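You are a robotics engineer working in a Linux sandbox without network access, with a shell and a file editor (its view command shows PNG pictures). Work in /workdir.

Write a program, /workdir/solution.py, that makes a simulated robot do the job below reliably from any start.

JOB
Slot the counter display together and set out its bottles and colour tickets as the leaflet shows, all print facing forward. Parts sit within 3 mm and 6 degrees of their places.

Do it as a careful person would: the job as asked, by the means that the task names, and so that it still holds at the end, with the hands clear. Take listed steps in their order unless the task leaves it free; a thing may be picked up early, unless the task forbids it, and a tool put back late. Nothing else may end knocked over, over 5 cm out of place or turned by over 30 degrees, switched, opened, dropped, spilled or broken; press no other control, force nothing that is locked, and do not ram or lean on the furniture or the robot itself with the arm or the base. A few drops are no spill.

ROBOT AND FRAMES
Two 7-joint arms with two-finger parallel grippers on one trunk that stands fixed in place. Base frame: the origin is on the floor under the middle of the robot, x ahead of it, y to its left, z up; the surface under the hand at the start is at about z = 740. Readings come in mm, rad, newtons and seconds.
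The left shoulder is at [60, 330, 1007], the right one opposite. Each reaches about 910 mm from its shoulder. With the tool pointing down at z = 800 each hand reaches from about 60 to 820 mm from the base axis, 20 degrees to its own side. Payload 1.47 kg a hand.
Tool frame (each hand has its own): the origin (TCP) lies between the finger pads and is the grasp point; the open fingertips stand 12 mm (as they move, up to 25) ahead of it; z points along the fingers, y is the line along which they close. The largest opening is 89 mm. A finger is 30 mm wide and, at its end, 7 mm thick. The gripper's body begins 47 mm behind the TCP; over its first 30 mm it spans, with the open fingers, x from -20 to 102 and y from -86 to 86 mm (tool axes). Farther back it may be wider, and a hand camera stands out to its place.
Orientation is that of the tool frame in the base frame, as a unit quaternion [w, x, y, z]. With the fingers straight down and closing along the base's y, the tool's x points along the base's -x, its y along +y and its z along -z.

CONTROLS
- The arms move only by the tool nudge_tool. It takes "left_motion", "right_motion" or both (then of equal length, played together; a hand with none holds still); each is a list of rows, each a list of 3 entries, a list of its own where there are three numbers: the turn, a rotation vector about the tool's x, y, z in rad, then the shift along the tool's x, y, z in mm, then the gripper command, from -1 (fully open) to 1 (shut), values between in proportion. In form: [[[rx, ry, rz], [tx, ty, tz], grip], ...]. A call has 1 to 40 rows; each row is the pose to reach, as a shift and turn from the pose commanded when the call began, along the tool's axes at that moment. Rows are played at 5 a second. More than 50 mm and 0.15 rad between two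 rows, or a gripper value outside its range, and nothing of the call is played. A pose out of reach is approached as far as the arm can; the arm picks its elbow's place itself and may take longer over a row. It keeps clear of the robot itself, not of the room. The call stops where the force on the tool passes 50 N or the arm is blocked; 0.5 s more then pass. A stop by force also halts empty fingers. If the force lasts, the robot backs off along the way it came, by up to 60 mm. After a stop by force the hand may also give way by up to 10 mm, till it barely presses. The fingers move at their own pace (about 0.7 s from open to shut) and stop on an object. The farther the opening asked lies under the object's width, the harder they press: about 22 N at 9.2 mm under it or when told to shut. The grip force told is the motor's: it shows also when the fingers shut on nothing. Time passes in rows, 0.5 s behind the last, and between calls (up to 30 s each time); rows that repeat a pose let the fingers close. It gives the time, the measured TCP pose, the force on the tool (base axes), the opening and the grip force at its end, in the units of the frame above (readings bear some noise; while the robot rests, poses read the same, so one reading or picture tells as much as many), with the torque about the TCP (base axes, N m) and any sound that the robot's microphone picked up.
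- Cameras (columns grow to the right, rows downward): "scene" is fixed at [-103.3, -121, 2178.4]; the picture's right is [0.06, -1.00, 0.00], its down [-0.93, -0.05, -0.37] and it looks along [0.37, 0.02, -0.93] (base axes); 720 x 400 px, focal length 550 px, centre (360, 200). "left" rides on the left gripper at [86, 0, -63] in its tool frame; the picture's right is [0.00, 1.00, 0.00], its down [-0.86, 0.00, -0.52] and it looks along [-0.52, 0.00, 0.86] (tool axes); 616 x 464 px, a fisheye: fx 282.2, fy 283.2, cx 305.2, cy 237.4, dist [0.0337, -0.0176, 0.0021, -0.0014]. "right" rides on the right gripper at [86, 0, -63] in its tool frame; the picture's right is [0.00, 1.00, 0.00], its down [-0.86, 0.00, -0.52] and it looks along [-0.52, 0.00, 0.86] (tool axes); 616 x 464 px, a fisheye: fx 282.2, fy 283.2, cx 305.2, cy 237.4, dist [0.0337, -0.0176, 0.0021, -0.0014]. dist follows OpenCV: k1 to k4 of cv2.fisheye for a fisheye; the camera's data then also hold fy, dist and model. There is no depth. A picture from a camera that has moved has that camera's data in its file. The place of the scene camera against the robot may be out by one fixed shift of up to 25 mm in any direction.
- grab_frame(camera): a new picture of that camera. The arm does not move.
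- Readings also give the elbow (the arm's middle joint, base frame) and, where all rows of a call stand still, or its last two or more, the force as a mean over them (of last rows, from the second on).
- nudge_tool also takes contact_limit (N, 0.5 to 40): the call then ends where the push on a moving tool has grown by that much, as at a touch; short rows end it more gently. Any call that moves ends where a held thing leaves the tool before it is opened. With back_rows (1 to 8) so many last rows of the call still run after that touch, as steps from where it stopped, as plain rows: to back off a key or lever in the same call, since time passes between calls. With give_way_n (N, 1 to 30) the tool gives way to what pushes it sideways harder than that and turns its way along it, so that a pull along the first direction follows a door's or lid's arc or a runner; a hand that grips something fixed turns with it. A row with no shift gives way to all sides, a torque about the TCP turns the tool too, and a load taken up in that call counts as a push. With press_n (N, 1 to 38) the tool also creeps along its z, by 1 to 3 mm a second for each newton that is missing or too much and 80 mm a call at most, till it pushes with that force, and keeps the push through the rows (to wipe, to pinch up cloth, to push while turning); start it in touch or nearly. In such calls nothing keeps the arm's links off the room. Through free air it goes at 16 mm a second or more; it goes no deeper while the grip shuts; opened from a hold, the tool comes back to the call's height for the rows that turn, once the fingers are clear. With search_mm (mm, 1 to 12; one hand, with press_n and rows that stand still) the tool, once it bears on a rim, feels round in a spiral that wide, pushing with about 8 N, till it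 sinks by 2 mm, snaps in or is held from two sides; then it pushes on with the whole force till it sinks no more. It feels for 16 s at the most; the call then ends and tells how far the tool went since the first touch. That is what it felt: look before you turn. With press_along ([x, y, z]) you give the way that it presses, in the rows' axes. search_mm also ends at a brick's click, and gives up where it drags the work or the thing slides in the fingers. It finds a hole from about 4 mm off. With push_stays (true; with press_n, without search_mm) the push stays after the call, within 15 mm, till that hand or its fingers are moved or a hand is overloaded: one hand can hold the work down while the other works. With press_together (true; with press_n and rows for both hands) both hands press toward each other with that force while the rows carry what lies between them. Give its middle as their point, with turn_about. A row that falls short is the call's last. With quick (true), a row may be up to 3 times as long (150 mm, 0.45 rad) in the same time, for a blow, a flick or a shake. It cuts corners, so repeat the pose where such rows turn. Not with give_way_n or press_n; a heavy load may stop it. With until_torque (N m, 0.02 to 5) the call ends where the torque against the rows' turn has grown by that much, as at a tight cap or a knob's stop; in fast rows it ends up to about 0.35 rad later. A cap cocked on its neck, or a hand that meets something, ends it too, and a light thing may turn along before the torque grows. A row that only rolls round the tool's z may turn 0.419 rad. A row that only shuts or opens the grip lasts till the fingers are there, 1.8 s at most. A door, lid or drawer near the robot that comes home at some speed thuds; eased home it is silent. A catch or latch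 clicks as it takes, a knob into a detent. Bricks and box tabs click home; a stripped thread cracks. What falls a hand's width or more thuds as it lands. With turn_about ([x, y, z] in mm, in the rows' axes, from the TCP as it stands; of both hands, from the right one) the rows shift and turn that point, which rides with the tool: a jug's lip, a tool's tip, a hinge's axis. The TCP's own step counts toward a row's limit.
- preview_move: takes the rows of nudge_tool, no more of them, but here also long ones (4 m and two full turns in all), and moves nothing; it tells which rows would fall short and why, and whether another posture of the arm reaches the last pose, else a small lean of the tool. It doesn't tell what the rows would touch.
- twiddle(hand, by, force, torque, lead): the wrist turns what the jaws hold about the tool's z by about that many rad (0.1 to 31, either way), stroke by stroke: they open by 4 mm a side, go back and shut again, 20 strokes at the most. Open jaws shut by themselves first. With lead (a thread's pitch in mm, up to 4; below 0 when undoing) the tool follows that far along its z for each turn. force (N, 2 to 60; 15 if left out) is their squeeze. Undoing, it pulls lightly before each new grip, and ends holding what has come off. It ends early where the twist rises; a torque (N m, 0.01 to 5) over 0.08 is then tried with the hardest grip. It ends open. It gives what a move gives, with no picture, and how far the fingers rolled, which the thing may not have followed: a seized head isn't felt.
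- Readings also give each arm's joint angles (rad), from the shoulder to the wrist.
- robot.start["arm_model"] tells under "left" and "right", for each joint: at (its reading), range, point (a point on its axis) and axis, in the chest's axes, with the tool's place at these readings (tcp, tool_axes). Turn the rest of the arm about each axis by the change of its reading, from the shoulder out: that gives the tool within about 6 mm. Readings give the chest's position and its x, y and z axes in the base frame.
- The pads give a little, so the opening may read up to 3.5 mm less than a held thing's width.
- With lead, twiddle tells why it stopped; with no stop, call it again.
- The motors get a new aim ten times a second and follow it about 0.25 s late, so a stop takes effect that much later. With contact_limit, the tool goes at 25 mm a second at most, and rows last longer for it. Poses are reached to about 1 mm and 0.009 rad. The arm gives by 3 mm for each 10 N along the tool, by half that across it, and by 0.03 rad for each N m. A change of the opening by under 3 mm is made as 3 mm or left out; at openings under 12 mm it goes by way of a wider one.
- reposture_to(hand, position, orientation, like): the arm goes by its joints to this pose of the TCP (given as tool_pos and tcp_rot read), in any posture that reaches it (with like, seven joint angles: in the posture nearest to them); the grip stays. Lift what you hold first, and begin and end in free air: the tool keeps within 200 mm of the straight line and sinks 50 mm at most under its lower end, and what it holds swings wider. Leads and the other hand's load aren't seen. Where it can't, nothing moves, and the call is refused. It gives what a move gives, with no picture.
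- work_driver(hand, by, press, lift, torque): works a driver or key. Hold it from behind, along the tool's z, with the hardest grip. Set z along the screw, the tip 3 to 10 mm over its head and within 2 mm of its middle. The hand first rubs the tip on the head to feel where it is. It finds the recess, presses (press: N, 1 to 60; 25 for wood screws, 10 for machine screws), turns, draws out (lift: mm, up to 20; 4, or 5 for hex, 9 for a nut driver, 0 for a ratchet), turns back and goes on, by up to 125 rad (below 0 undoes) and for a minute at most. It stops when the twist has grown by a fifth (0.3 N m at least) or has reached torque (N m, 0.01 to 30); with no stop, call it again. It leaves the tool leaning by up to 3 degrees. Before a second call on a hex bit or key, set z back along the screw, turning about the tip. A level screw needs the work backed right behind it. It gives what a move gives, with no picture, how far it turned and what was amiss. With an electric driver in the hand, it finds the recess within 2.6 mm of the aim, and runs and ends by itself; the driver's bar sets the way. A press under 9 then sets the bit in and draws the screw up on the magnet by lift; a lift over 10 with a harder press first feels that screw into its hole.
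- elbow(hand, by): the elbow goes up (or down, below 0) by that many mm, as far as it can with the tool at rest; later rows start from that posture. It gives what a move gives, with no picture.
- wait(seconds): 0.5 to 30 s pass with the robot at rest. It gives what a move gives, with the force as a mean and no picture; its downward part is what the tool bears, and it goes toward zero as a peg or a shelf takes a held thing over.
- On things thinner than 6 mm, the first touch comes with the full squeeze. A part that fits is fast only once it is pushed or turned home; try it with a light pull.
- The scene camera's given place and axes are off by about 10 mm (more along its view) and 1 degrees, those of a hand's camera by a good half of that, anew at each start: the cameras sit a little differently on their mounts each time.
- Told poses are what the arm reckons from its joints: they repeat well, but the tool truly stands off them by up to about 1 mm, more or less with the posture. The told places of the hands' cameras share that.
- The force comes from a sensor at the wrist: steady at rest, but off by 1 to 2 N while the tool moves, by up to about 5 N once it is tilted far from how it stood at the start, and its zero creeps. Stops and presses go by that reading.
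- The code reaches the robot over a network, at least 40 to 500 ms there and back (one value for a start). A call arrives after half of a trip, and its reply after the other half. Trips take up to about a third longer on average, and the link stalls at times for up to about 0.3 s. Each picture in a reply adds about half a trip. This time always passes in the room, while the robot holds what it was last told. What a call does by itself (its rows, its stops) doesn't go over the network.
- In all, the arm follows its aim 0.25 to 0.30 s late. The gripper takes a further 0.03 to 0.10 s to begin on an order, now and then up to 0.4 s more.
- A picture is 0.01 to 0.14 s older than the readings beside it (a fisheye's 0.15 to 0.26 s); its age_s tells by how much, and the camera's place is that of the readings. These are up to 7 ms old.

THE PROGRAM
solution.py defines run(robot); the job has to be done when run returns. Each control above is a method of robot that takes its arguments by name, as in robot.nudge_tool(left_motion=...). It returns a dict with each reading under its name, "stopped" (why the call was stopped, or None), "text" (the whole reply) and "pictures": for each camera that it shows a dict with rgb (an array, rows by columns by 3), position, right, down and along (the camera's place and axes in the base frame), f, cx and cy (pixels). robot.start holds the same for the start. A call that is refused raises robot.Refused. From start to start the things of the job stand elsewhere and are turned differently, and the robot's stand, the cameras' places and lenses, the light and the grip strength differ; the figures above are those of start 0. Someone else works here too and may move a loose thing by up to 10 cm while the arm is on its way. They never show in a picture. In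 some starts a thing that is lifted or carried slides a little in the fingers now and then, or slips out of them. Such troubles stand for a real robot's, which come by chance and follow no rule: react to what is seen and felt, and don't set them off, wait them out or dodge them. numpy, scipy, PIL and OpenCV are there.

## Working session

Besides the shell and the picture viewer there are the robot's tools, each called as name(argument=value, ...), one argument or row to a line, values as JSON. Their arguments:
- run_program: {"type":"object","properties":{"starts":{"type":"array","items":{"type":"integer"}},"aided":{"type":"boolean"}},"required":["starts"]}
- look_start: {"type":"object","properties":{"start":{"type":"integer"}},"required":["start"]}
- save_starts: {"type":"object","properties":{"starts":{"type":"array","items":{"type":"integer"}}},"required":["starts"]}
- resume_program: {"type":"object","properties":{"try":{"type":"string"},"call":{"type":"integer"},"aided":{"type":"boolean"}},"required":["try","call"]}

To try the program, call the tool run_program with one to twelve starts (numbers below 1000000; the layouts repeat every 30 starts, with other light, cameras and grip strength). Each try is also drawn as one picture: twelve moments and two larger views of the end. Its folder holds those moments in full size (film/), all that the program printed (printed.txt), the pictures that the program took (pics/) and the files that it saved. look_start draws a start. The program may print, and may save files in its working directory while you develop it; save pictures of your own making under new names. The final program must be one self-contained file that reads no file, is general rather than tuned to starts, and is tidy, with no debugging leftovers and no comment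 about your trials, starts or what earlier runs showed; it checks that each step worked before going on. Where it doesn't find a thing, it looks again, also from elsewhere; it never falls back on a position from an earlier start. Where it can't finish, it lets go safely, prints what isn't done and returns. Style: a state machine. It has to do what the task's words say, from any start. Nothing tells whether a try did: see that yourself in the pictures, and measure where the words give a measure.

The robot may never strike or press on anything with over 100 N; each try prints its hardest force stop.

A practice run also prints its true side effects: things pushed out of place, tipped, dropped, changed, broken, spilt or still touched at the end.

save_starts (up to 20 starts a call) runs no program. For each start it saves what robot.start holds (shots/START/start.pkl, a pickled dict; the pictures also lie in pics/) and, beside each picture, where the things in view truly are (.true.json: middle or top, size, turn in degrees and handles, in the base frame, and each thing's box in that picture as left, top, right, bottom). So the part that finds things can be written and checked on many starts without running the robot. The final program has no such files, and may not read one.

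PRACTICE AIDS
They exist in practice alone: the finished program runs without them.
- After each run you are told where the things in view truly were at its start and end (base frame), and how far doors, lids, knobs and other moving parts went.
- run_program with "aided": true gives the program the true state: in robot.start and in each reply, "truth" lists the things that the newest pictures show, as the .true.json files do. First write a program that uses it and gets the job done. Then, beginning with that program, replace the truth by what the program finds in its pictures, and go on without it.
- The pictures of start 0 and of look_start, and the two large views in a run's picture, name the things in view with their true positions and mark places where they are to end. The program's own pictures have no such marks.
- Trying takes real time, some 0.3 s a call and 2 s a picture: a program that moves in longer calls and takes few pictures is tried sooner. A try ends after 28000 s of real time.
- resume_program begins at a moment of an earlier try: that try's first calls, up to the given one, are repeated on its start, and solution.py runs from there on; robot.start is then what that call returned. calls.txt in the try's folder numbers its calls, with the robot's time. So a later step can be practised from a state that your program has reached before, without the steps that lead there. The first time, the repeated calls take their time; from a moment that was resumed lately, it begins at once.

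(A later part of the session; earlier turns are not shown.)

run_program(
  starts=[31,35,38,49,51,55,33,37,39,36,57,34],
  aided=true,
)

```text
start 31: the program ran to its end; ended at 7667 s after 3813 calls; force stops 0; side effects: none; picture: runs/017_start31/film.png
truly, at the start (base frame, mm): stepped side panel middle [702.0, -75.0, 819.0], turned -90.0 degrees; stepped side panel middle [702.0, -121.0, 819.0], turned -90.0 degrees; tall header sign middle [775.0, 385.0, 828.0], turned -90.0 degrees; low front sign middle [740.0, 385.0, 770.0], turned -90.0 degrees; cross rail middle [702.0, 385.0, 764.0], turned -90.0 degrees; cross rail middle [664.0, 385.0, 764.0], turned -90.0 degrees; cream display tier middle [598.0, 385.0, 754.0], turned -90.0 degrees; small dummy bottle middle [557.0, 16.0, 800.0], turned -98.0 degrees; small dummy bottle middle [501.0, -65.0, 800.0], turned -100.0 degrees; small dummy bottle middle [564.0, -302.0, 800.0], turned -31.0 degrees; small dummy bottle middle [779.0, -312.0, 800.0], turned 55.0 degrees; gold display tier middle [509.0, 395.0, 754.0], turned -84.0 degrees; tall dummy bottle middle [677.0, -272.0, 812.0], turned -135.0 degrees; tall dummy bottle middle [742.0, -193.0, 812.0], turned -90.0 degrees; tall dummy bottle middle [563.0, -189.0, 812.0], turned -114.0 degrees; tall dummy bottle middle [585.0, -412.0, 758.0], turned 172.0 degrees
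truly, at the end (base frame, mm): stepped side panel middle [702.0, -75.0, 819.0], turned -90.0 degrees; stepped side panel middle [702.0, -121.0, 819.0], turned -90.0 degrees; tall header sign middle [775.0, 385.0, 828.0], turned -90.0 degrees; low front sign middle [740.0, 385.0, 770.0], turned -90.0 degrees; cross rail middle [702.0, 385.0, 764.0], turned -90.0 degrees; cross rail middle [664.0, 385.0, 764.0], turned -90.0 degrees; cream display tier middle [598.0, 385.0, 754.0], turned -90.0 degrees; small dummy bottle middle [557.0, 16.0, 800.0], turned -98.0 degrees; small dummy bottle middle [501.0, -65.0, 800.0], turned -100.0 degrees; small dummy bottle middle [564.0, -302.0, 800.0], turned -31.0 degrees; small dummy bottle middle [779.0, -312.0, 800.0], turned 55.0 degrees; gold display tier middle [509.0, 395.0, 754.0], turned -84.0 degrees; tall dummy bottle middle [677.0, -272.0, 812.0], turned -135.0 degrees; tall dummy bottle middle [742.0, -193.0, 812.0], turned -90.0 degrees; tall dummy bottle middle [563.0, -189.0, 812.0], turned -114.0 degrees; tall dummy bottle middle [585.0, -412.0, 758.0], turned 172.0 degrees
not done: left side panel, right side panel, middle rail, rear rail, front sign, header sign, cream tier, gold tier, tall amber bottle, tall blue bottle, tall white bottle, tall black bottle, small amber bottle, small blue bottle, small white bottle, small black bottle, amber ticket, blue ticket, white ticket, black ticket

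start 35: the program ran to its end; ended at 1107 s after 633 calls; force stops 0; side effects: none; picture: runs/017_start35/film.png
truly, at the start (base frame, mm): stepped side panel middle [702.0, -75.0, 819.0], turned -90.0 degrees; stepped side panel middle [702.0, -121.0, 819.0], turned -90.0 degrees; tall header sign middle [775.0, 385.0, 828.0], turned -90.0 degrees; low front sign middle [740.0, 385.0, 770.0], turned -90.0 degrees; cross rail middle [702.0, 385.0, 764.0], turned -90.0 degrees; cross rail middle [664.0, 385.0, 764.0], turned -90.0 degrees; cream display tier middle [598.0, 385.0, 754.0], turned -90.0 degrees; small dummy bottle middle [559.0, 8.0, 800.0], turned -89.0 degrees; small dummy bottle middle [551.0, -114.0, 800.0], turned -46.0 degrees; small dummy bottle middle [747.0, -320.0, 800.0], turned 127.0 degrees; small dummy bottle middle [690.0, -160.0, 800.0], turned 52.0 degrees; gold display tier middle [516.0, 385.0, 754.0], turned -90.0 degrees; tall dummy bottle middle [642.0, -409.0, 758.0], turned 179.0 degrees; tall dummy bottle middle [788.0, -228.0, 812.0], turned -84.0 degrees; tall dummy bottle middle [644.0, -237.0, 812.0], turned -58.0 degrees; tall dummy bottle middle [470.0, 35.0, 812.0], turned -45.0 degrees
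truly, at the end (base frame, mm): stepped side panel middle [818.0, -4.0, 761.0], turned -5.0 degrees; stepped side panel middle [693.0, -17.0, 825.0], turned -90.0 degrees; tall header sign middle [775.0, 385.0, 828.0], turned -90.0 degrees; low front sign middle [740.0, 385.0, 770.0], turned -90.0 degrees; cross rail middle [702.0, 385.0, 764.0], turned -90.0 degrees; cross rail middle [664.0, 385.0, 764.0], turned -90.0 degrees; cream display tier middle [598.0, 385.0, 754.0], turned -90.0 degrees; small dummy bottle middle [559.0, 8.0, 800.0], turned -89.0 degrees; small dummy bottle middle [551.0, -114.0, 800.0], turned -46.0 degrees; small dummy bottle middle [747.0, -320.0, 800.0], turned 127.0 degrees; small dummy bottle middle [690.0, -160.0, 800.0], turned 52.0 degrees; gold display tier middle [516.0, 385.0, 754.0], turned -90.0 degrees; tall dummy bottle middle [642.0, -409.0, 758.0], turned 179.0 degrees; tall dummy bottle middle [788.0, -228.0, 812.0], turned -84.0 degrees; tall dummy bottle middle [644.0, -237.0, 812.0], turned -58.0 degrees; tall dummy bottle middle [470.0, 35.0, 812.0], turned -45.0 degrees
the left side panel was not found
the left side panel was not found
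not done: left side panel, middle rail, rear rail, front sign, header sign, cream tier, gold tier, tall amber bottle, tall blue bottle, tall white bottle, tall black bottle, small amber bottle, small blue bottle, small white bottle, small black bottle, amber ticket, white ticket, black ticket

start 38: the program ran to its end; ended at 1963 s after 864 calls; force stops 0; side effects: none; picture: runs/017_start38/film.png
truly, at the start (base frame, mm): stepped side panel middle [652.0, -25.0, 819.0], turned -90.0 degrees; stepped side panel middle [652.0, -71.0, 819.0], turned -90.0 degrees; tall header sign middle [725.0, 435.0, 828.0], turned -90.0 degrees; low front sign middle [690.0, 435.0, 770.0], turned -90.0 degrees; cross rail middle [652.0, 435.0, 764.0], turned -90.0 degrees; cross rail middle [614.0, 435.0, 764.0], turned -90.0 degrees; cream display tier middle [548.0, 435.0, 754.0], turned -90.0 degrees; small dummy bottle middle [528.0, -49.0, 800.0], turned 11.0 degrees; small dummy bottle middle [462.0, -3.0, 800.0], turned -48.0 degrees; small dummy bottle middle [597.0, -348.0, 756.0], turned 0.0 degrees; small dummy bottle middle [523.0, -150.0, 800.0], turned -58.0 degrees; gold display tier middle [466.0, 435.0, 754.0], turned -90.0 degrees; tall dummy bottle middle [439.0, -212.0, 812.0], turned -116.0 degrees; tall dummy bottle middle [655.0, -119.0, 812.0], turned 35.0 degrees; tall dummy bottle middle [509.0, -231.0, 812.0], turned -25.0 degrees; tall dummy bottle middle [742.0, -250.0, 812.0], turned 83.0 degrees
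truly, at the end (base frame, mm): stepped side panel middle [642.0, 257.0, 825.0], turned -90.0 degrees; stepped side panel middle [642.0, 33.0, 825.0], turned -90.0 degrees; tall header sign middle [709.0, 144.0, 930.0], turned -90.0 degrees; low front sign middle [572.0, 145.0, 790.0], turned -90.0 degrees; cross rail middle [682.0, 145.0, 820.0], turned -90.0 degrees; cross rail middle [622.0, 145.0, 784.0], turned -90.0 degrees; cream display tier middle [539.0, 321.0, 773.0], turned -138.0 degrees; small dummy bottle middle [528.0, -49.0, 800.0], turned 11.0 degrees; small dummy bottle middle [462.0, -3.0, 800.0], turned -48.0 degrees; small dummy bottle middle [597.0, -348.0, 756.0], turned 0.0 degrees; small dummy bottle middle [523.0, -150.0, 800.0], turned -58.0 degrees; gold display tier middle [665.0, 145.0, 842.0], turned -90.0 degrees; tall dummy bottle middle [665.0, 223.0, 904.0], turned -117.0 degrees; tall dummy bottle middle [665.0, 171.0, 904.0], turned 34.0 degrees; tall dummy bottle middle [665.0, 118.0, 904.0], turned -24.0 degrees; tall dummy bottle middle [665.0, 68.0, 904.0], turned 83.0 degrees
the blue ticket was not found
the cream tier was not found
the blue ticket was not found
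the cream tier was not found
not done: cream tier, small amber bottle, small blue bottle, small white bottle, small black bottle, blue ticket, white ticket

start 49: the program ran to its end; ended at 2005 s after 1013 calls; force stops 0; side effects: none; picture: runs/017_start49/film.png
truly, at the start (base frame, mm): stepped side panel middle [552.0, -125.0, 819.0], turned -90.0 degrees; stepped side panel middle [552.0, -171.0, 819.0], turned -90.0 degrees; tall header sign middle [625.0, 335.0, 828.0], turned -90.0 degrees; low front sign middle [590.0, 335.0, 770.0], turned -90.0 degrees; cross rail middle [552.0, 335.0, 764.0], turned -90.0 degrees; cross rail middle [514.0, 335.0, 764.0], turned -90.0 degrees; cream display tier middle [448.0, 335.0, 754.0], turned -90.0 degrees; small dummy bottle middle [377.0, -114.0, 800.0], turned 86.0 degrees; small dummy bottle middle [362.0, -165.0, 800.0], turned 23.0 degrees; small dummy bottle middle [412.0, -336.0, 800.0], turned -4.0 degrees; small dummy bottle middle [369.0, -273.0, 800.0], turned 72.0 degrees; gold display tier middle [347.0, 320.0, 754.0], turned -101.0 degrees; tall dummy bottle middle [519.0, -476.0, 758.0], turned 0.0 degrees; tall dummy bottle middle [554.0, -242.0, 812.0], turned -150.0 degrees; tall dummy bottle middle [479.0, -269.0, 812.0], turned 145.0 degrees; tall dummy bottle middle [613.0, -388.0, 812.0], turned -106.0 degrees
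truly, at the end (base frame, mm): stepped side panel middle [542.0, 157.0, 825.0], turned -90.0 degrees; stepped side panel middle [542.0, -67.0, 825.0], turned -90.0 degrees; tall header sign middle [609.0, 45.0, 930.0], turned -90.0 degrees; low front sign middle [472.0, 45.0, 790.0], turned -90.0 degrees; cross rail middle [581.0, 45.0, 820.0], turned -90.0 degrees; cross rail middle [521.0, 45.0, 784.0], turned -90.0 degrees; cream display tier middle [504.0, 45.0, 806.0], turned -90.0 degrees; small dummy bottle middle [504.0, 123.0, 856.0], turned 86.0 degrees; small dummy bottle middle [504.0, 71.0, 856.0], turned 23.0 degrees; small dummy bottle middle [504.0, 20.0, 856.0], turned -4.0 degrees; small dummy bottle middle [504.0, -33.0, 856.0], turned 88.0 degrees; gold display tier middle [564.0, 45.0, 842.0], turned 90.0 degrees; tall dummy bottle middle [564.0, 124.0, 904.0], turned 106.0 degrees; tall dummy bottle middle [564.0, 72.0, 904.0], turned -150.0 degrees; tall dummy bottle middle [564.0, 20.0, 904.0], turned 146.0 degrees; tall dummy bottle middle [563.0, -32.0, 904.0], turned -106.0 degrees
the display is complete

start 51: the program ran to its end; ended at 942 s after 526 calls; force stops 0; side effects: none; picture: runs/017_start51/film.png
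truly, at the start (base frame, mm): stepped side panel middle [652.0, -75.0, 819.0], turned -90.0 degrees; stepped side panel middle [652.0, -121.0, 819.0], turned -90.0 degrees; tall header sign middle [725.0, 385.0, 828.0], turned -90.0 degrees; low front sign middle [690.0, 385.0, 770.0], turned -90.0 degrees; cross rail middle [652.0, 385.0, 764.0], turned -90.0 degrees; cross rail middle [614.0, 385.0, 764.0], turned -90.0 degrees; cream display tier middle [548.0, 385.0, 754.0], turned -90.0 degrees; small dummy bottle middle [524.0, -81.0, 800.0], turned -90.0 degrees; small dummy bottle middle [458.0, -81.0, 800.0], turned -90.0 degrees; small dummy bottle middle [414.0, 108.0, 800.0], turned -34.0 degrees; small dummy bottle middle [621.0, -398.0, 756.0], turned 7.0 degrees; gold display tier middle [446.0, 409.0, 754.0], turned 92.0 degrees; tall dummy bottle middle [505.0, -307.0, 812.0], turned 122.0 degrees; tall dummy bottle middle [692.0, -193.0, 812.0], turned -90.0 degrees; tall dummy bottle middle [675.0, -332.0, 812.0], turned 79.0 degrees; tall dummy bottle middle [741.0, -294.0, 812.0], turned -56.0 degrees
truly, at the end (base frame, mm): stepped side panel middle [691.0, 237.0, 769.0], turned -30.0 degrees; stepped side panel middle [642.0, -16.0, 825.0], turned -90.0 degrees; tall header sign middle [728.0, 386.0, 828.0], turned -90.0 degrees; low front sign middle [690.0, 385.0, 770.0], turned -90.0 degrees; cross rail middle [652.0, 385.0, 764.0], turned -90.0 degrees; cross rail middle [614.0, 385.0, 764.0], turned -90.0 degrees; cream display tier middle [548.0, 385.0, 754.0], turned -90.0 degrees; small dummy bottle middle [524.0, -81.0, 800.0], turned -90.0 degrees; small dummy bottle middle [458.0, -81.0, 800.0], turned -90.0 degrees;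 small dummy bottle middle [414.0, 108.0, 800.0], turned -34.0 degrees; small dummy bottle middle [624.0, -398.0, 756.0], turned 7.0 degrees; gold display tier middle [446.0, 409.0, 754.0], turned 92.0 degrees; tall dummy bottle middle [505.0, -307.0, 812.0], turned 122.0 degrees; tall dummy bottle middle [692.0, -193.0, 812.0], turned -90.0 degrees; tall dummy bottle middle [675.0, -332.0, 812.0], turned 79.0 degrees; tall dummy bottle middle [741.0, -294.0, 812.0], turned -56.0 degrees
the left side panel was not found
the left side panel was not found
not done: left side panel, middle rail, rear rail, front sign, header sign, cream tier, gold tier, tall amber bottle, tall blue bottle, tall white bottle, tall black bottle, small amber bottle, small blue bottle, small white bottle, small black bottle

start 55: the program ran to its end; ended at 2479 s after 1179 calls; force stops 0; side effects: none; picture: runs/017_start55/film.png
truly, at the start (base frame, mm): stepped side panel middle [602.0, -125.0, 819.0], turned -90.0 degrees; stepped side panel middle [602.0, -171.0, 819.0], turned -90.0 degrees; tall header sign middle [675.0, 335.0, 828.0], turned -90.0 degrees; low front sign middle [640.0, 335.0, 770.0], turned -90.0 degrees; cross rail middle [602.0, 335.0, 764.0], turned -90.0 degrees; cross rail middle [564.0, 335.0, 764.0], turned -90.0 degrees; cream display tier middle [496.0, 357.0, 754.0], turned 96.0 degrees; small dummy bottle middle [455.0, -110.0, 800.0], turned -97.0 degrees; small dummy bottle middle [408.0, -131.0, 800.0], turned -90.0 degrees; small dummy bottle middle [383.0, 47.0, 800.0], turned 21.0 degrees; small dummy bottle middle [494.0, -329.0, 800.0], turned -59.0 degrees; gold display tier middle [416.0, 335.0, 754.0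], turned -90.0 degrees; tall dummy bottle middle [415.0, -280.0, 812.0], turned 157.0 degrees; tall dummy bottle middle [689.0, -265.0, 812.0], turned 75.0 degrees; tall dummy bottle middle [535.0, -264.0, 812.0], turned 69.0 degrees; tall dummy bottle middle [592.0, -471.0, 758.0], turned 179.0 degrees
truly, at the end (base frame, mm): stepped side panel middle [592.0, 157.0, 825.0], turned -90.0 degrees; stepped side panel middle [592.0, -67.0, 825.0], turned -90.0 degrees; tall header sign middle [659.0, 45.0, 930.0], turned -90.0 degrees; low front sign middle [522.0, 45.0, 790.0], turned -90.0 degrees; cross rail middle [632.0, 46.0, 820.0], turned -90.0 degrees; cross rail middle [572.0, 45.0, 784.0], turned -90.0 degrees; cream display tier middle [555.0, 45.0, 806.0], turned 90.0 degrees; small dummy bottle middle [555.0, 124.0, 856.0], turned -97.0 degrees; small dummy bottle middle [555.0, 71.0, 856.0], turned -90.0 degrees; small dummy bottle middle [555.0, 19.0, 856.0], turned 21.0 degrees; small dummy bottle middle [555.0, -32.0, 856.0], turned -59.0 degrees; gold display tier middle [615.0, 46.0, 842.0], turned -90.0 degrees; tall dummy bottle middle [615.0, 125.0, 904.0], turned 142.0 degrees; tall dummy bottle middle [615.0, 72.0, 904.0], turned 75.0 degrees; tall dummy bottle middle [616.0, 20.0, 904.0], turned 69.0 degrees; tall dummy bottle middle [615.0, -32.0, 904.0], turned 28.0 degrees
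the display is complete

start 33: the program ran to its end; ended at 1637 s after 908 calls; force stops 0; side effects: none; picture: runs/017_start33/film.png
truly, at the start (base frame, mm): stepped side panel middle [652.0, -25.0, 819.0], turned -90.0 degrees; stepped side panel middle [652.0, -71.0, 819.0], turned -90.0 degrees; tall header sign middle [725.0, 435.0, 828.0], turned -90.0 degrees; low front sign middle [690.0, 435.0, 770.0], turned -90.0 degrees; cross rail middle [652.0, 435.0, 764.0], turned -90.0 degrees; cross rail middle [614.0, 435.0, 764.0], turned -90.0 degrees; cream display tier middle [808.0, 369.0, 746.0], turned 89.0 degrees; small dummy bottle middle [524.0, -31.0, 800.0], turned -90.0 degrees; small dummy bottle middle [468.0, -77.0, 800.0], turned -103.0 degrees; small dummy bottle middle [619.0, -207.0, 800.0], turned 66.0 degrees; small dummy bottle middle [452.0, -191.0, 800.0], turned 39.0 degrees; gold display tier middle [466.0, 435.0, 754.0], turned -90.0 degrees; tall dummy bottle middle [706.0, -293.0, 812.0], turned 23.0 degrees; tall dummy bottle middle [657.0, -132.0, 812.0], turned 35.0 degrees; tall dummy bottle middle [560.0, -164.0, 812.0], turned -176.0 degrees; tall dummy bottle middle [734.0, -218.0, 812.0], turned -108.0 degrees
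truly, at the end (base frame, mm): stepped side panel middle [641.0, 257.0, 825.0], turned -90.0 degrees; stepped side panel middle [641.0, 33.0, 825.0], turned -90.0 degrees; tall header sign middle [708.0, 145.0, 930.0], turned -90.0 degrees; low front sign middle [572.0, 145.0, 790.0], turned -90.0 degrees; cross rail middle [621.0, 145.0, 784.0], turned -90.0 degrees; cream display tier middle [604.0, 145.0, 806.0], turned -90.0 degrees; small dummy bottle middle [604.0, 224.0, 856.0], turned -90.0 degrees; small dummy bottle middle [605.0, 171.0, 856.0], turned -104.0 degrees; small dummy bottle middle [604.0, 120.0, 856.0], turned 65.0 degrees; small dummy bottle middle [604.0, 68.0, 856.0], turned 39.0 degrees; gold display tier middle [664.0, 145.0, 842.0], turned -90.0 degrees; tall dummy bottle middle [664.0, 223.0, 904.0], turned 9.0 degrees; tall dummy bottle middle [664.0, 171.0, 904.0], turned 34.0 degrees; tall dummy bottle middle [663.0, 119.0, 904.0], turned -177.0 degrees; tall dummy bottle middle [664.0, 67.0, 904.0], turned -108.0 degrees; colour ticket middle [548.0, 224.0, 770.0], turned -90.0 degrees
the display is complete

start 37: the program ran to its end; ended at 1641 s after 984 calls; force stops 0; side effects: none; picture: runs/017_start37/film.png
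truly, at the start (base frame, mm): stepped side panel middle [502.0, -75.0, 819.0], turned -90.0 degrees; stepped side panel middle [502.0, -121.0, 819.0], turned -90.0 degrees; tall header sign middle [575.0, 385.0, 828.0], turned -90.0 degrees; low front sign middle [540.0, 385.0, 770.0], turned -90.0 degrees; cross rail middle [502.0, 385.0, 764.0], turned -90.0 degrees; cross rail middle [464.0, 385.0, 764.0], turned -90.0 degrees; cream display tier middle [398.0, 385.0, 754.0], turned -90.0 degrees; small dummy bottle middle [374.0, -81.0, 800.0], turned -90.0 degrees; small dummy bottle middle [308.0, -81.0, 800.0], turned -90.0 degrees; small dummy bottle middle [288.0, 82.0, 800.0], turned -79.0 degrees; small dummy bottle middle [358.0, -193.0, 800.0], turned -10.0 degrees; gold display tier middle [316.0, 385.0, 754.0], turned -90.0 degrees; tall dummy bottle middle [358.0, -301.0, 812.0], turned 92.0 degrees; tall dummy bottle middle [566.0, -172.0, 812.0], turned -117.0 degrees; tall dummy bottle middle [296.0, -222.0, 812.0], turned 88.0 degrees; tall dummy bottle middle [515.0, -261.0, 812.0], turned 27.0 degrees
truly, at the end (base frame, mm): stepped side panel middle [492.0, 207.0, 825.0], turned -90.0 degrees; stepped side panel middle [492.0, -17.0, 825.0], turned -90.0 degrees; tall header sign middle [559.0, 95.0, 930.0], turned -90.0 degrees; low front sign middle [423.0, 95.0, 790.0], turned -90.0 degrees; cross rail middle [532.0, 95.0, 820.0], turned -90.0 degrees; cross rail middle [472.0, 95.0, 784.0], turned -90.0 degrees; cream display tier middle [455.0, 95.0, 806.0], turned -90.0 degrees; small dummy bottle middle [454.0, 173.0, 856.0], turned -90.0 degrees; small dummy bottle middle [454.0, 121.0, 856.0], turned -90.0 degrees; small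 dummy bottle middle [455.0, 69.0, 856.0], turned -80.0 degrees; small dummy bottle middle [454.0, 17.0, 856.0], turned -11.0 degrees; gold display tier middle [515.0, 94.0, 842.0], turned 90.0 degrees; tall dummy bottle middle [516.0, 172.0, 904.0], turned 32.0 degrees; tall dummy bottle middle [515.0, 121.0, 904.0], turned -118.0 degrees; tall dummy bottle middle [515.0, 68.0, 904.0], turned 148.0 degrees; tall dummy bottle middle [515.0, 17.0, 904.0], turned 27.0 degrees
the display is complete

start 39: the program ran to its end; ended at 1735 s after 954 calls; force stops 0; side effects: none; picture: runs/017_start39/film.png
truly, at the start (base frame, mm): stepped side panel middle [502.0, -225.0, 819.0], turned -90.0 degrees; stepped side panel middle [502.0, -271.0, 819.0], turned -90.0 degrees; tall header sign middle [575.0, 235.0, 828.0], turned -90.0 degrees; low front sign middle [540.0, 235.0, 770.0], turned -90.0 degrees; cross rail middle [502.0, 235.0, 764.0], turned -90.0 degrees; cross rail middle [464.0, 235.0, 764.0], turned -90.0 degrees; cream display tier middle [398.0, 235.0, 754.0], turned -90.0 degrees; small dummy bottle middle [374.0, -231.0, 800.0], turned -90.0 degrees; small dummy bottle middle [298.0, -276.0, 800.0], turned 93.0 degrees; small dummy bottle middle [348.0, -436.0, 800.0], turned 94.0 degrees; small dummy bottle middle [446.0, -421.0, 800.0], turned -79.0 degrees; gold display tier middle [311.0, 323.0, 754.0], turned 95.0 degrees; tall dummy bottle middle [564.0, -423.0, 812.0], turned 169.0 degrees; tall dummy bottle middle [542.0, -343.0, 812.0], turned -90.0 degrees; tall dummy bottle middle [271.0, -64.0, 812.0], turned 76.0 degrees; tall dummy bottle middle [291.0, -416.0, 812.0], turned 61.0 degrees
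truly, at the end (base frame, mm): stepped side panel middle [492.0, 57.0, 825.0], turned -90.0 degrees; stepped side panel middle [492.0, -167.0, 825.0], turned -90.0 degrees; tall header sign middle [558.0, -55.0, 930.0], turned -90.0 degrees; low front sign middle [422.0, -55.0, 790.0], turned -90.0 degrees; cross rail middle [531.0, -55.0, 820.0], turned -90.0 degrees; cross rail middle [471.0, -55.0, 784.0], turned -90.0 degrees; cream display tier middle [455.0, -55.0, 806.0], turned -90.0 degrees; small dummy bottle middle [455.0, 22.0, 856.0], turned -75.0 degrees; small dummy bottle middle [455.0, -30.0, 856.0], turned -177.0 degrees; small dummy bottle middle [455.0, -81.0, 856.0], turned 64.0 degrees; small dummy bottle middle [455.0, -134.0, 856.0], turned -79.0 degrees; gold display tier middle [514.0, -55.0, 842.0], turned -90.0 degrees; tall dummy bottle middle [514.0, 23.0, 904.0], turned 168.0 degrees; tall dummy bottle middle [515.0, -29.0, 904.0], turned -90.0 degrees; tall dummy bottle middle [514.0, -81.0, 904.0], turned 76.0 degrees; tall dummy bottle middle [514.0, -133.0, 904.0], turned 16.0 degrees
the display is complete

start 36: the program ran to its end; ended at 1628 s after 939 calls; force stops 0; side effects: none; picture: runs/017_start36/film.png
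truly, at the start (base frame, mm): stepped side panel middle [602.0, -25.0, 819.0], turned -90.0 degrees; stepped side panel middle [602.0, -71.0, 819.0], turned -90.0 degrees; tall header sign middle [676.0, 435.0, 828.0], turned -90.0 degrees; low front sign middle [640.0, 435.0, 770.0], turned -90.0 degrees; cross rail middle [602.0, 435.0, 764.0], turned -90.0 degrees; cross rail middle [564.0, 435.0, 764.0], turned -90.0 degrees; cream display tier middle [498.0, 435.0, 754.0], turned -90.0 degrees; small dummy bottle middle [474.0, -31.0, 800.0], turned -90.0 degrees; small dummy bottle middle [408.0, -31.0, 800.0], turned -90.0 degrees; small dummy bottle middle [671.0, -261.0, 800.0], turned -71.0 degrees; small dummy bottle middle [505.0, -249.0, 800.0], turned -139.0 degrees; gold display tier middle [372.0, 215.0, 754.0], turned -87.0 degrees; tall dummy bottle middle [610.0, -227.0, 812.0], turned 31.0 degrees; tall dummy bottle middle [684.0, -115.0, 812.0], turned 62.0 degrees; tall dummy bottle middle [373.0, -155.0, 812.0], turned 57.0 degrees; tall dummy bottle middle [407.0, -220.0, 812.0], turned -157.0 degrees
truly, at the end (base frame, mm): stepped side panel middle [592.0, 257.0, 825.0], turned -90.0 degrees; stepped side panel middle [592.0, 33.0, 825.0], turned -90.0 degrees; tall header sign middle [660.0, 145.0, 930.0], turned -90.0 degrees; low front sign middle [523.0, 145.0, 790.0], turned -90.0 degrees; cross rail middle [632.0, 145.0, 820.0], turned -90.0 degrees; cross rail middle [572.0, 145.0, 784.0], turned -90.0 degrees; cream display tier middle [555.0, 145.0, 806.0], turned -90.0 degrees; small dummy bottle middle [555.0, 224.0, 856.0], turned -90.0 degrees; small dummy bottle middle [555.0, 172.0, 856.0], turned -90.0 degrees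; small dummy bottle middle [555.0, 119.0, 856.0], turned -71.0 degrees; small dummy bottle middle [555.0, 68.0, 856.0], turned -139.0 degrees; gold display tier middle [615.0, 145.0, 842.0], turned -90.0 degrees; tall dummy bottle middle [615.0, 224.0, 904.0], turned 31.0 degrees; tall dummy bottle middle [615.0, 171.0, 904.0], turned 62.0 degrees; tall dummy bottle middle [615.0, 119.0, 904.0], turned 57.0 degrees; tall dummy bottle middle [616.0, 67.0, 904.0], turned -157.0 degrees
the display is complete

start 57: the program ran to its end; ended at 2121 s after 1302 calls; force stops 0; side effects: none; picture: runs/017_start57/film.png
truly, at the start (base frame, mm): stepped side panel middle [552.0, -125.0, 819.0], turned -90.0 degrees; stepped side panel middle [552.0, -171.0, 819.0], turned -90.0 degrees; tall header sign middle [625.0, 335.0, 828.0], turned -90.0 degrees; low front sign middle [590.0, 335.0, 770.0], turned -90.0 degrees; cross rail middle [552.0, 335.0, 764.0], turned -90.0 degrees; cross rail middle [514.0, 335.0, 764.0], turned -90.0 degrees; cream display tier middle [447.0, 373.0, 754.0], turned -95.0 degrees; small dummy bottle middle [404.0, -125.0, 800.0], turned -99.0 degrees; small dummy bottle middle [355.0, -152.0, 800.0], turned -178.0 degrees; small dummy bottle middle [636.0, -326.0, 800.0], turned -106.0 degrees; small dummy bottle middle [327.0, -99.0, 800.0], turned 5.0 degrees; gold display tier middle [366.0, 335.0, 754.0], turned -90.0 degrees; tall dummy bottle middle [529.0, -370.0, 812.0], turned -45.0 degrees; tall dummy bottle middle [549.0, -215.0, 812.0], turned 1.0 degrees; tall dummy bottle middle [456.0, -366.0, 812.0], turned 87.0 degrees; tall dummy bottle middle [363.0, -296.0, 812.0], turned -109.0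 degrees
truly, at the end (base frame, mm): stepped side panel middle [542.0, 157.0, 825.0], turned -90.0 degrees; stepped side panel middle [542.0, -67.0, 825.0], turned -90.0 degrees; tall header sign middle [609.0, 45.0, 930.0], turned -90.0 degrees; low front sign middle [472.0, 46.0, 790.0], turned -90.0 degrees; cross rail middle [581.0, 45.0, 820.0], turned -90.0 degrees; cross rail middle [521.0, 45.0, 784.0], turned -90.0 degrees; cream display tier middle [504.0, 45.0, 806.0], turned -90.0 degrees; small dummy bottle middle [505.0, 124.0, 856.0], turned -98.0 degrees; small dummy bottle middle [504.0, 72.0, 856.0], turned -178.0 degrees; small dummy bottle middle [505.0, 20.0, 856.0], turned -106.0 degrees; small dummy bottle middle [504.0, -32.0, 856.0], turned 4.0 degrees; gold display tier middle [564.0, 46.0, 842.0], turned -90.0 degrees; tall dummy bottle middle [564.0, 124.0, 904.0], turned -60.0 degrees; tall dummy bottle middle [564.0, 72.0, 904.0], turned 1.0 degrees; tall dummy bottle middle [564.0, 20.0, 904.0], turned 87.0 degrees; tall dummy bottle middle [564.0, -32.0, 904.0], turned -109.0 degrees
the display is complete

start 34: the program ran to its end; ended at 1599 s after 939 calls; force stops 0; side effects: none; picture: runs/017_start34/film.png
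truly, at the start (base frame, mm): stepped side panel middle [552.0, -75.0, 819.0], turned -90.0 degrees; stepped side panel middle [552.0, -121.0, 819.0], turned -90.0 degrees; tall header sign middle [625.0, 385.0, 828.0], turned -90.0 degrees; low front sign middle [590.0, 385.0, 770.0], turned -90.0 degrees; cross rail middle [552.0, 385.0, 764.0], turned -90.0 degrees; cross rail middle [514.0, 385.0, 764.0], turned -90.0 degrees; cream display tier middle [448.0, 385.0, 754.0], turned -90.0 degrees; small dummy bottle middle [424.0, -81.0, 800.0], turned -90.0 degrees; small dummy bottle middle [358.0, -81.0, 800.0], turned -90.0 degrees; small dummy bottle middle [329.0, 77.0, 800.0], turned -96.0 degrees; small dummy bottle middle [317.0, -217.0, 800.0], turned 57.0 degrees; gold display tier middle [330.0, 394.0, 754.0], turned -90.0 degrees; tall dummy bottle middle [460.0, -296.0, 812.0], turned -117.0 degrees; tall dummy bottle middle [624.0, -239.0, 812.0], turned -102.0 degrees; tall dummy bottle middle [523.0, -170.0, 812.0], turned -150.0 degrees; tall dummy bottle middle [609.0, -321.0, 812.0], turned 53.0 degrees
truly, at the end (base frame, mm): stepped side panel middle [542.0, 207.0, 825.0], turned -90.0 degrees; stepped side panel middle [542.0, -17.0, 825.0], turned -90.0 degrees; tall header sign middle [609.0, 95.0, 930.0], turned -90.0 degrees; low front sign middle [472.0, 95.0, 790.0], turned -90.0 degrees; cross rail middle [582.0, 95.0, 820.0], turned -90.0 degrees; cross rail middle [522.0, 96.0, 784.0], turned -90.0 degrees; cream display tier middle [505.0, 96.0, 806.0], turned -90.0 degrees; small dummy bottle middle [505.0, 173.0, 856.0], turned -89.0 degrees; small dummy bottle middle [504.0, 122.0, 856.0], turned -90.0 degrees; small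 dummy bottle middle [505.0, 70.0, 856.0], turned -96.0 degrees; small dummy bottle middle [504.0, 18.0, 856.0], turned 87.0 degrees; gold display tier middle [565.0, 96.0, 842.0], turned -90.0 degrees; tall dummy bottle middle [564.0, 175.0, 904.0], turned -118.0 degrees; tall dummy bottle middle [565.0, 123.0, 904.0], turned -102.0 degrees; tall dummy bottle middle [565.0, 70.0, 904.0], turned -150.0 degrees; tall dummy bottle middle [565.0, 18.0, 904.0], turned 53.0 degrees
the display is complete
```

```bash
cd /workdir
for s in 31 35 51 38; do echo "=== $s"; bash w/lg.sh 017_$s | head -42; done
```

```text
=== 31
 118 #63 found middle rail [0.75] [-15.8 294.6 -21.2] r[ 0.1 -0.4  0.1] err [-8.  -1.5  7. ] tilt 0
 118 #63 found rear rail [0.72] [ 21.  294.7 -21. ] r[ 0.1 -2.6  0.1] err [-9.7 -1.5  7.4] tilt 0
 118 #63 found front sign [0.73] [ 57.  295.7 -21.6] r[ 0.2 -0.6  0.3] err [-11.3  -0.5   6.9] tilt 0
 118 #63 found left side panel [0.32, 0.35] None
 118 #63 found right side panel [0.34, 0.35] None
 118 #63 found header sign [0.37] None
 118 #63 found gold tier [0.44, 0.5, 0.4, 0.37] None
 118 #63 found tall amber bottle [0.32, 0.25, 0.27, 0.25, 0.22, 0.27, 0.23, 0.35] None
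 118 #63 found tall blue bottle [0.46, 0.33, 0.31, 0.43, 0.3, 0.22, 0.34, 0.26] None
 118 #63 found tall black bottle [0.22, 0.24, 0.26, 0.15, 0.19, 0.42, 0.35, 0.24] None
 118 #63 found small amber bottle [0.5, 0.39, 0.36, 0.36, 0.29, 0.21, 0.28, 0.3] None
 118 #63 found small blue bottle [0.39, 0.53, 0.4, 0.51, 0.35, 0.32, 0.28, 0.31] None
 118 #63 found small black bottle [0.29, 0.33, 0.2, 0.3, 0.6, 0.41, 0.61, 0.64] [ -82.3 -435.4  -11. ] r[ 79.5  66.4 -75.6] err [ 14.8 -95.4 -35.8] tilt 0
 118 #63 found amber ticket [0.35] None
 118 #63 found blue ticket [] None
 118 #63 found black ticket [0.29] None
 118 #63 found cream tier [0.66, 0.49, 0.66, 0.48] [-77.4 292.8 -24.2] r[-0.5  0.3 -0.1] err [-3.4 -3.1  3.9] tilt 0
 118 #63 found tall white bottle [0.45, 0.29, 0.18, 0.29, 0.39, 0.31, 0.38, 0.28] None
 118 #63 found small white bottle [0.47, 0.38, 0.31, 0.3, 0.39, 0.33, 0.29, 0.32] None
 118 #63 found white ticket [0.22, 0.24, 0.32, 0.51] None
 118 #63 TROUBLE the cameras do not agree on the base
 263 #128 found left side panel [0.41, 0.4] None
 263 #128 found right side panel [0.41, 0.4] None
 263 #128 found header sign [0.53] None
 263 #128 found gold tier [0.59, 0.62, 0.6, 0.49] [-166.   300.   -22.8] r[0.5 0.3 6.5] err [ 2.8 -3.6 -0.5] tilt 0
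 263 #128 found tall amber bottle [0.38, 0.31, 0.32, 0.3, 0.29, 0.21, 0.34, 0.23] None
 263 #128 found tall blue bottle [0.52, 0.52, 0.25, 0.49, 0.3, 0.25, 0.21, 0.24] None
 263 #128 found tall black bottle [0.3, 0.29, 0.2, 0.17, 0.38, 0.38, 0.39, 0.3] None
 263 #128 found small amber bottle [0.47, 0.47, 0.37, 0.32, 0.33, 0.25, 0.25, 0.28] None
 263 #128 found small blue bottle [0.51, 0.41, 0.42, 0.41, 0.31, 0.29, 0.22, 0.25] None
 263 #128 found amber ticket [0.3] None
 263 #128 found blue ticket [0.29] None
 263 #128 found black ticket [0.27] None
 263 #128 found tall white bottle [0.53, 0.28, 0.26, 0.27, 0.31, 0.32, 0.4, 0.37] None
 263 #128 found small white bottle [0.64, 0.41, 0.31, 0.26, 0.38, 0.34, 0.32, 0.3] [-109.8 -390.3  -19.6] r[ 0.1  0.7 -0. ] err [-2.9  2.9  8.4] tilt 0
 263 #128 TROUBLE the cameras do not agree on the base
 409 #192 found tall blue bottle [0.69, 0.46, 0.23, 0.25] [  64.  -283.7  -21.4] r[ 0.2 -0.8 -0. ] err [-5.2 -1.   1.8] tilt 0
 409 #192 found left side panel [0.48, 0.52] None
 409 #192 found right side panel [0.48, 0.52] None
 409 #192 found header sign [0.49, 0.51] None
 409 #192 found tall amber bottle [0.55, 0.3, 0.37, 0.24, 0.23, 0.28, 0.23, 0.23] [   0.6 -362.5  -20.7] r[-0.3 -1.2 -0. ] err [-4.9  0.6  2.6] tilt 0
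 409 #192 found tall black bottle [0.23, 0.27, 0.2, 0.18, 0.37, 0.34, 0.36, 0.31] None
=== 35
 166 #74 STOP stopped in row 4 (left hand): the held thing left the tool; the commanded pose is now the measured o
 166 #74 TROUBLE the left side panel left the fingers
 181 #82 == search left side panel real 468
 196 #90 found left side panel [0.14] None
 222 #103 found left side panel [] None
    (x2 more)
 265 #133 found left side panel [0.2] None
 279 #140 found left side panel [0.19] None
 304 #152 found left side panel [] None
 416 #230 TROUBLE the right side panel does not go in
     [right side panel: 18 contacts]
 537 #315 TROUBLE the right side panel does not go in
     [right side panel: 24 contacts]
 645 #389 TROUBLE the right side panel does not go in
     [right side panel: 20 contacts]
 646 #390 == put_back right side panel real 1420
 702 #430 f9 inspect 2 0.43 right side panel mv [-0.6 -2.5  0. ] [-0.9  0.   0.4] [  16.3 -217.4  -18.7] r[-0.2  0.2  0.6] err [-0.5  2.8  0.1] tilt 3
     [right side panel: 7 contacts]
     [right side panel: 12 contacts]
 814 #491 TROUBLE there is no way to grasp the amber ticket
    (x8 more)
 885 #531 TROUBLE there is no way to grasp the white ticket
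    (x8 more)
 899 #535 TROUBLE there is no way to grasp the black ticket
    (x8 more)
 924 #546 == search black ticket real 1914
 949 #555 found left side panel [] None
    (x6 more)
1063 #617 TROUBLE there is no way to grasp the amber ticket
    (x2 more)
1072 #621 TROUBLE there is no way to grasp the white ticket
    (x2 more)
1072 #621 TROUBLE there is no way to grasp the black ticket
    (x2 more)
1107 #633 END ['left side panel', 'middle rail', 'rear rail', 'front sign', 'header sign', 'cream tier', 'gold tier', 'tall amber bottle', 'tall blue bottle', 'tall white bott
=== 51
 176 #77 STOP stopped in row 9 (left hand): the held thing left the tool; the commanded pose is now the measured o
 176 #77 TROUBLE the left side panel left the fingers
 195 #89 == search left side panel real 674
 210 #96 found left side panel [0.23] None
 238 #110 found left side panel [] None
    (x5 more)
 450 #245 TROUBLE the right side panel does not go in
     [right side panel: 20 contacts]
 485 #258 f5 held 2 0.69 right side panel mv [-0.2 -0.4 -4.8] [-0.1  0.8 -0.1] err [ 1.   1.  -0.4] tilt 1
     [right side panel: 5 contacts]
 753 #430 == search black ticket real 1514
 776 #439 found left side panel [] None
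    (x6 more)
 942 #526 END ['left side panel', 'middle rail', 'rear rail', 'front sign', 'header sign', 'cream tier', 'gold tier', 'tall amber bottle', 'tall blue bottle', 'tall white bott
=== 38
 524 #270 f21 inspect 2 0.56 header sign mv [-0.4 -0.5  0.2] [ 0.1 -1.  -0.1] [-18.8 289.5 -17.8] r[ 0.1 -1.  -0.1] err [ 3.1 -0.6 -0. ] tilt 3
     [header sign: 8 contacts]
 724 #372 STOP stopped in row 9 (left hand): the held thing left the tool; the commanded pose is now the measured o
 724 #372 TROUBLE the cream tier left the fingers
 730 #374 == search cream tier real 1619
 742 #381 NOTE gone blue ticket 4 71
 742 #381 found blue ticket [] None
 742 #381 found cream tier [0.29, 0.16, 0.31, 0.31] None
 774 #390 found blue ticket [] None
 774 #390 found cream tier [0.21, 0.18, 0.17] None
 822 #401 found blue ticket [] None
 822 #401 found cream tier [0.32, 0.23, 0.29, 0.19] None
 871 #414 found blue ticket [0.29] None
 871 #414 found cream tier [0.16, 0.22] None
 915 #424 found blue ticket [] None
 915 #424 found cream tier [0.24, 0.18] None
 971 #438 found blue ticket [] None
 971 #438 found cream tier [0.27, 0.22, 0.17, 0.15] None
1014 #447 found blue ticket [] None
1014 #447 found cream tier [0.23, 0.2, 0.21, 0.12] None
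1444 #670 TROUBLE there is no way to grasp the white ticket
    (x8 more)
     [black ticket: 5 contacts]
1569 #732 == search black ticket real 2763
1601 #750 found blue ticket [] None
1601 #750 found cream tier [0.24, 0.18, 0.19, 0.17] None
1652 #771 found blue ticket [] None
1652 #771 found cream tier [0.5, 0.41, 0.26, 0.32] None
1677 #781 found blue ticket [0.38] None
1677 #781 found cream tier [0.42, 0.43, 0.37, 0.27] None
1726 #797 found blue ticket [] None
1726 #797 found cream tier [0.34, 0.34, 0.28, 0.35] None
1761 #806 found blue ticket [] None
1761 #806 found cream tier [0.27, 0.19, 0.27, 0.18] None
1804 #812 found blue ticket [] None
1804 #812 found cream tier [0.18, 0.26, 0.17, 0.27] None
1872 #841 found blue ticket [] None
1872 #841 found cream tier [0.24, 0.16, 0.13, 0.19] None
1872 #841 TROUBLE there is no way to grasp the white ticket
    (x2 more)
1963 #864 END ['cream tier', 'small amber bottle', 'small blue bottle', 'small white bottle', 'small black bottle', 'blue ticket', 'white ticket'] troubles 13 pics 138 real 33Traceback (most recent call last):
  File "<stdin>", line 26, in <module>
  File "<stdin>", line 9, in out
BrokenPipeError: [Errno 32] Broken pipe
```

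```bash
cd /workdir; for s in 49 55 33 37 39 36 57 34; do echo "=== $s"; bash w/lg.sh 017_$s | cut -c1-150 | head -30; done; grep -h " cal \| base " runs/017_*/log.txt | awk 'NR<=12 || NR>110' | cut -c1-220
```

```text
=== 49
 148 #80 found right side panel [0.7] [  19.8 -215.6  -18.4] r[0.4 0.1 0.3] err [ 2.6  0.7 -1.1] tilt 0
 287 #129 f6 hover 1 0.93 right side panel mv [ 0.   0.6 -0.2] [-0.3  0.  -0.4] [  19.8 -215.1  -18.5] r[ 0.1  0.1 -0.1] err [ 2.7  1.7 -1.3] tilt 0
 622 #301 f21 inspect 2 0.42 header sign mv [-1.1 -4.   1. ] [ 0.   0.2 -0.1] [-19.5 286.  -17. ] r[ 0.   0.2 -0.1] err [-6.4 -3.2 -0.3] tilt 5
 622 #301 misfit 4.24 0.19 header sign
 731 #352 f26 hover 1 0.34 header sign mv [-0.2  0.8  0.1] [ 0.  0. -0.] [-19.6 286.7 -16.9] r[ 0.   0.2 -0.1] err [-6.4 -2.5 -0.2] tilt 5
 731 #352 == search header sign real 1472
1230 #611 f48 hover 1 0.01 tall amber bottle mv [-1.6 -0.2 -0.6] [-0. -0. -0.] [ -15.2 -459.    -6.6] r[ 69.2  70.3 -68.1] err [87.2  8.2 -0.9] tilt 9
1230 #611 == search tall amber bottle real 2126
2005 #1013 END [] troubles 0 pics 146 real 3164
=== 55
 234 #90 f3 held 2 0.83 left side panel mv [  1.   -0.1 -13. ] [ 0.  -0.4  0. ] err [ 0.4  0.9 -1. ] tilt 0
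     [header sign: 7 contacts]
 778 #342 f26 hover 1 0.83 header sign mv [-0.6  1.8 -0. ] [-0.  -0.   0.1] [-19.7 292.  -17.9] r[-0.  -0.1  0. ] err [-0.4  3.4 -0.7] tilt 0
 995 #442 f35 held 3 0.83 gold tier mv [-1.5 -0.1 -4.4] [ 2.1  0.4 -0. ] err [-0.5  0.5  0.2] tilt 2 l:0.8 r:0.2
     [blue ticket: 6 contacts]
2001 #928 TROUBLE the white ticket does not go in
     [white ticket: 18 contacts]
2073 #970 TROUBLE the white ticket does not go in
     [white ticket: 13 contacts]
2162 #1017 TROUBLE the white ticket does not go in
     [white ticket: 13 contacts]
2166 #1019 == put_back white ticket real 3680
2242 #1058 TROUBLE the white ticket does not go in
     [white ticket: 10 contacts]
2252 #1066 f76 held 2 0.81 white ticket mv [ 1.5  0.3 -7.6] [ 0.1 -3.2 -0. ] 
2478 #1179 END [] troubles 4 pics 154 real 4305
=== 33
1637 #908 END [] troubles 0 pics 134 real 2437
=== 37
 586 #317 f22 hover 1 0.89 front sign mv [ 0. -2.  0.] [-0.  -1.4  0. ] [ 57.2 288.2 -17.7] r[-0.  -1.1 -0. ] err [ 0.1 -2.6 -0.3] tilt 0
1641 #984 END [] troubles 0 pics 134 real 2568
=== 39
1735 #954 END [] troubles 0 pics 134 real 2626
=== 36
 519 #290 f21 inspect 2 0.48 header sign mv [ 0.1 -1.4 -0.1] [ 0.1 -0.5  0. ] [-18.3 288.6 -18.1] r[ 0.1 -0.5  0. ] err [ 7.  -1.8  0.6] tilt 5
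     [header sign: 8 contacts]
 613 #342 f26 hover 1 0.15 header sign mv [ 0.  -0.2 -0. ] [0.  0.7 0.2] [-18.3 288.4 -18.1] r[0.1 0.2 0.2] err [ 8.  -2.1  0.6] tilt 5
 613 #342 == search header sign real 1290
     [amber ticket: 8 contacts]
1628 #939 END [] troubles 0 pics 137 real 2545
=== 57
     [header sign: 8 contacts]
 844 #459 STOP stopped in row 4 (left hand): the held thing left the tool; the commanded pose is now the measured o
 844 #459 TROUBLE the gold tier left the fingers
 861 #466 == search gold tier real 1606
1120 #648 TROUBLE the tall amber bottle does not go in
     [tall amber bottle: 35 contacts]
1233 #733 TROUBLE the tall amber bottle does not go in
     [tall amber bottle: 21 contacts]
1344 #813 TROUBLE the tall amber bottle does not go in
     [tall amber bottle: 20 contacts]
1346 #814 == put_back tall amber bottle real 2398
     [small amber bottle: 16 contacts]
2121 #1302 END [] troubles 4 pics 150 real 3704
=== 34
     [gold tier: 5 contacts]
1599 #939 END [] troubles 0 pics 134 real 2448
  27 #11 base [(0.57), (0.37), (0.22)]
 118 #63 cal 0.53 8 7 [671.34  88.74 777.32] [-3.8 -4.5 -1.1] [-8.7  5.6 10.2  6.1 18.9 -5.3] [-4.3 10.2  9.3 18.7 19.5  2. ] view err [0.4  0.24 0.19 0.87 0.99 0.76]
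 170 #74 base [(0.59), (0.23), (0.58)]
 263 #128 cal 0.55 8 7 [674.86  90.01 773.09] [-10.3  -4.9 -10.4] [ -4.2  -2.3   9.  -13.6  -0.6  -5.3] [-0.   5.8  3.1 -0.4  8.8 11. ] view err [0.39 0.35 0.2  1.04 1.26 0.75]
 316 #139 base [(0.58), (0.25), (0.22)]
 409 #192 cal 0.54 8 7 [676.91  90.29 770.72] [ -5.5  -3.1 -10. ] [ -0.2  -3.9   5.7 -13.9 -12.2  -8.4] [ -3.7   1.4   0.8 -15.4  16.9  18.6] view err [0.26 0.3  0.21 0.96 0.82 0.37]
 462 #203 base [(0.64), (0.3), (0.22)]
 556 #255 cal 0.57 8 7 [675.85  89.32 773.26] [-9.8 -1.3 -4.7] [ -2.4  -2.    8.5 -12.   -4.4  -9.4] [2.2 7.  3.5 1.6 9.9 6.5] view err [0.33 0.36 0.16 1.03 1.1  0.74]
 596 #266 base [(0.63), (0.23), (0.23)]
 689 #319 cal 0.56 8 7 [675.98  89.78 772.45] [-9.6  0.2 -8.5] [ -2.4  -3.2   8.1 -15.5  -6.   -7.3] [ 2.1  7.   4.7  3.4  6.3 10.6] view err [0.28 0.35 0.14 1.06 0.87 0.69]
 729 #330 base [(0.62), (0.24), (0.24)]
 822 #382 cal 0.56 8 7 [675.79  89.96 772.15] [-10.5  -0.5  -9. ] [ -0.3  -2.6   8.5 -12.5  -9.9 -11.5] [3.  6.6 4.9 3.  4.2 9.7] view err [0.26 0.37 0.11 1.08 0.83 0.75]
7063 #3504 base [(0.64), (0.18), (0.25)]
7153 #3556 cal 0.57 8 7 [676.52  90.33 771.67] [ -6.9  -0.8 -12. ] [ -1.   -9.7   4.6 -36.3 -11.7  -7.8] [ 3.1  6.6  4.9  3.4  3.2 11.7] view err [0.29 0.34 0.14 1.05 0.91 0.67]
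7185 #3567 base [(0.63), (0.25), (0.24)]
7279 #3620 cal 0.56 8 7 [676.57  90.49 771.43] [ -7.   -0.6 -12. ] [  0.3  -9.1   4.9 -34.2 -14.8  -8.7] [ 3.6  6.5  5.4  3.6  2.5 11.7] view err [0.25 0.34 0.13 1.02 0.83 0.67]
7312 #3631 base [(0.65), (0.16), (0.22)]
7403 #3683 cal 0.57 8 7 [676.49  90.32 771.39] [ -7.2  -1.3 -11.3] [ -1.2  -8.9   5.5 -33.3 -10.6  -7.5] [ 2.7  6.6  5.5  3.9  4.5 12.4] view err [0.27 0.34 0.14 1.04 0.87 0.69]
7436 #3694 base [(0.65), (0.21), (0.24)]
7527 #3747 cal 0.56 8 7 [676.44  90.42 771.32] [ -7.9  -0.8 -11.5] [  0.2  -9.4   4.7 -34.9 -14.5  -9.6] [ 3.3  6.3  5.4  3.1  3.3 11.7] view err [0.25 0.32 0.14 0.96 0.83 0.7 ]
7560 #3758 base [(0.63), (0.22), (0.29)]
7650 #3810 cal 0.57 8 7 [676.65  90.35 771.56] [ -7.2   0.  -11.3] [ -0.6 -10.1   4.6 -37.5 -13.1  -7.4] [ 3.   6.5  5.3  3.4  3.5 11.8] view err [0.26 0.34 0.14 1.04 0.84 0.7 ]
  26 #11 base [(0.85), (0.29), (0.31)]
 124 #65 cal 0.96 8 7 [631.5  145.58 765.61] [0.1 3.2 0.4] [-1.3 -3.1 -9.2 -4.8 -7.6  0.1] [ 4.3 -0.   3.5 -1.7 -2.3 -9.5] view err [0.1  0.1  0.09 0.33 0.25 0.21]
  27 #11 base [(0.92), (0.48), (0.23)]
 142 #82 cal 0.95 8 7 [533.59  95.38 765.87] [0.9 0.7 0.8] [  1.7  -5.8  -1.   -8.6  -2.7 -11.3] [10.1  3.8 -6.3 -7.2  6.7 -4.3] view err [0.15 0.09 0.12 0.32 0.39 0.29]
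  26 #11 base [(0.9), (0.21), (0.16)]
 116 #63 cal 0.95 8 7 [682.44  95.92 767.21] [1.5 2.6 1.9] [-0.7  1.6  4.1  7.7 -2.6 -9.4] [ 4.7  1.4  8.   6.7 -6.1  4.6] view err [0.13 0.12 0.17 0.48 0.37 0.28]
  26 #11 base [(0.85), (0.4), (0.28)]
 136 #79 cal 0.96 8 7 [583.13 144.83 766.32] [1.1 2.2 0.9] [ -2.7  -1.1 -11.3   4.6  -3.   -0.6] [-2.6  3.8  2.9 -2.3  4.9  6.8] view err [0.12 0.16 0.09 0.45 0.31 0.23]
  27 #11 base [(0.88), (0.33), (0.28)]
 138 #84 cal 0.95 8 7 [482.99  94.29 765.73] [-1.1  1.3 -1.2] [ 5.2  3.   0.6  1.8 -9.6 -1.4] [-2.3  0.9 -4.8 -0.1 -8.  -4.1] view err [0.23 0.18 0.13 0.59 0.57 0.31]
  27 #11 base [(0.88), (0.36), (0.21)]
 125 #65 cal 0.96 8 7 [633.1  144.95 765.96] [-0.8  2.7 -0.2] [  0.9   1.   -2.5 -16.3   0.2 -10.9] [ 3.4 -1.1  1.2 -3.8  9.4  6. ] view err [0.09 0.09 0.06 0.23 0.28 0.2 ]
  28 #11 base [(0.89), (0.6), (0.44)]
 145 #81 cal 0.96 8 7 [483.12 -54.22 765.39] [-0.2  3.4  0.4] [ 3.  -2.   6.4  5.  12.9  9.1] [ 3.2  0.   6.5 11.9 -5.4 -2.1] view err [0.12 0.07 0.11 0.2  0.28 0.19]
  28 #11 base [(0.92), (0.46), (0.24)]
 148 #80 cal 0.96 8 7 [534.31  45.79 765.03] [-1.1  0.8  1.9] [ 4.5 -1.6  5.9  1.8 -8.2  1.4] [ -2.9   6.9   4.5   6.2   6.6 -10. ] view err [0.32 0.11 0.17 0.41 0.87 0.48]
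  29 #11 base [(0.88), (0.23), (0.33)]
 124 #65 cal 0.96 8 7 [633.12  96.35 765.81] [-0.8  1.9  0.5] [  2.4  -0.7 -12.1  -8.4   1.7   5.7] [ 1.8 -3.2  2.7  6.1  2.8 -6.7] view err [0.13 0.12 0.08 0.34 0.38 0.21]
  30 #11 base [(0.92), (0.28), (0.31)]
 149 #68 cal 0.96 8 7 [582.76  46.34 765.27] [-0.3 -1.2  0.6] [ -6.2   4.5 -15.6   0.8   2.3  -0.9] [-8.8  5.2 -1.7  8.6 -7.5 -0.8] view err [0.26 0.15 0.13 0.38 0.57 0.28]
  27 #11 base [(0.91), (0.46), (0.43)]
 139 #82 cal 0.95 8 7 [532.91  45.16 765.94] [-0.5  3.1  0.3] [-0.7  2.3 -1.3 -3.7 -6.6  3.3] [ 2.   0.7 -1.6 -3.7  8.9  3. ] view err [0.08 0.09 0.09 0.29 0.18 0.16]
```

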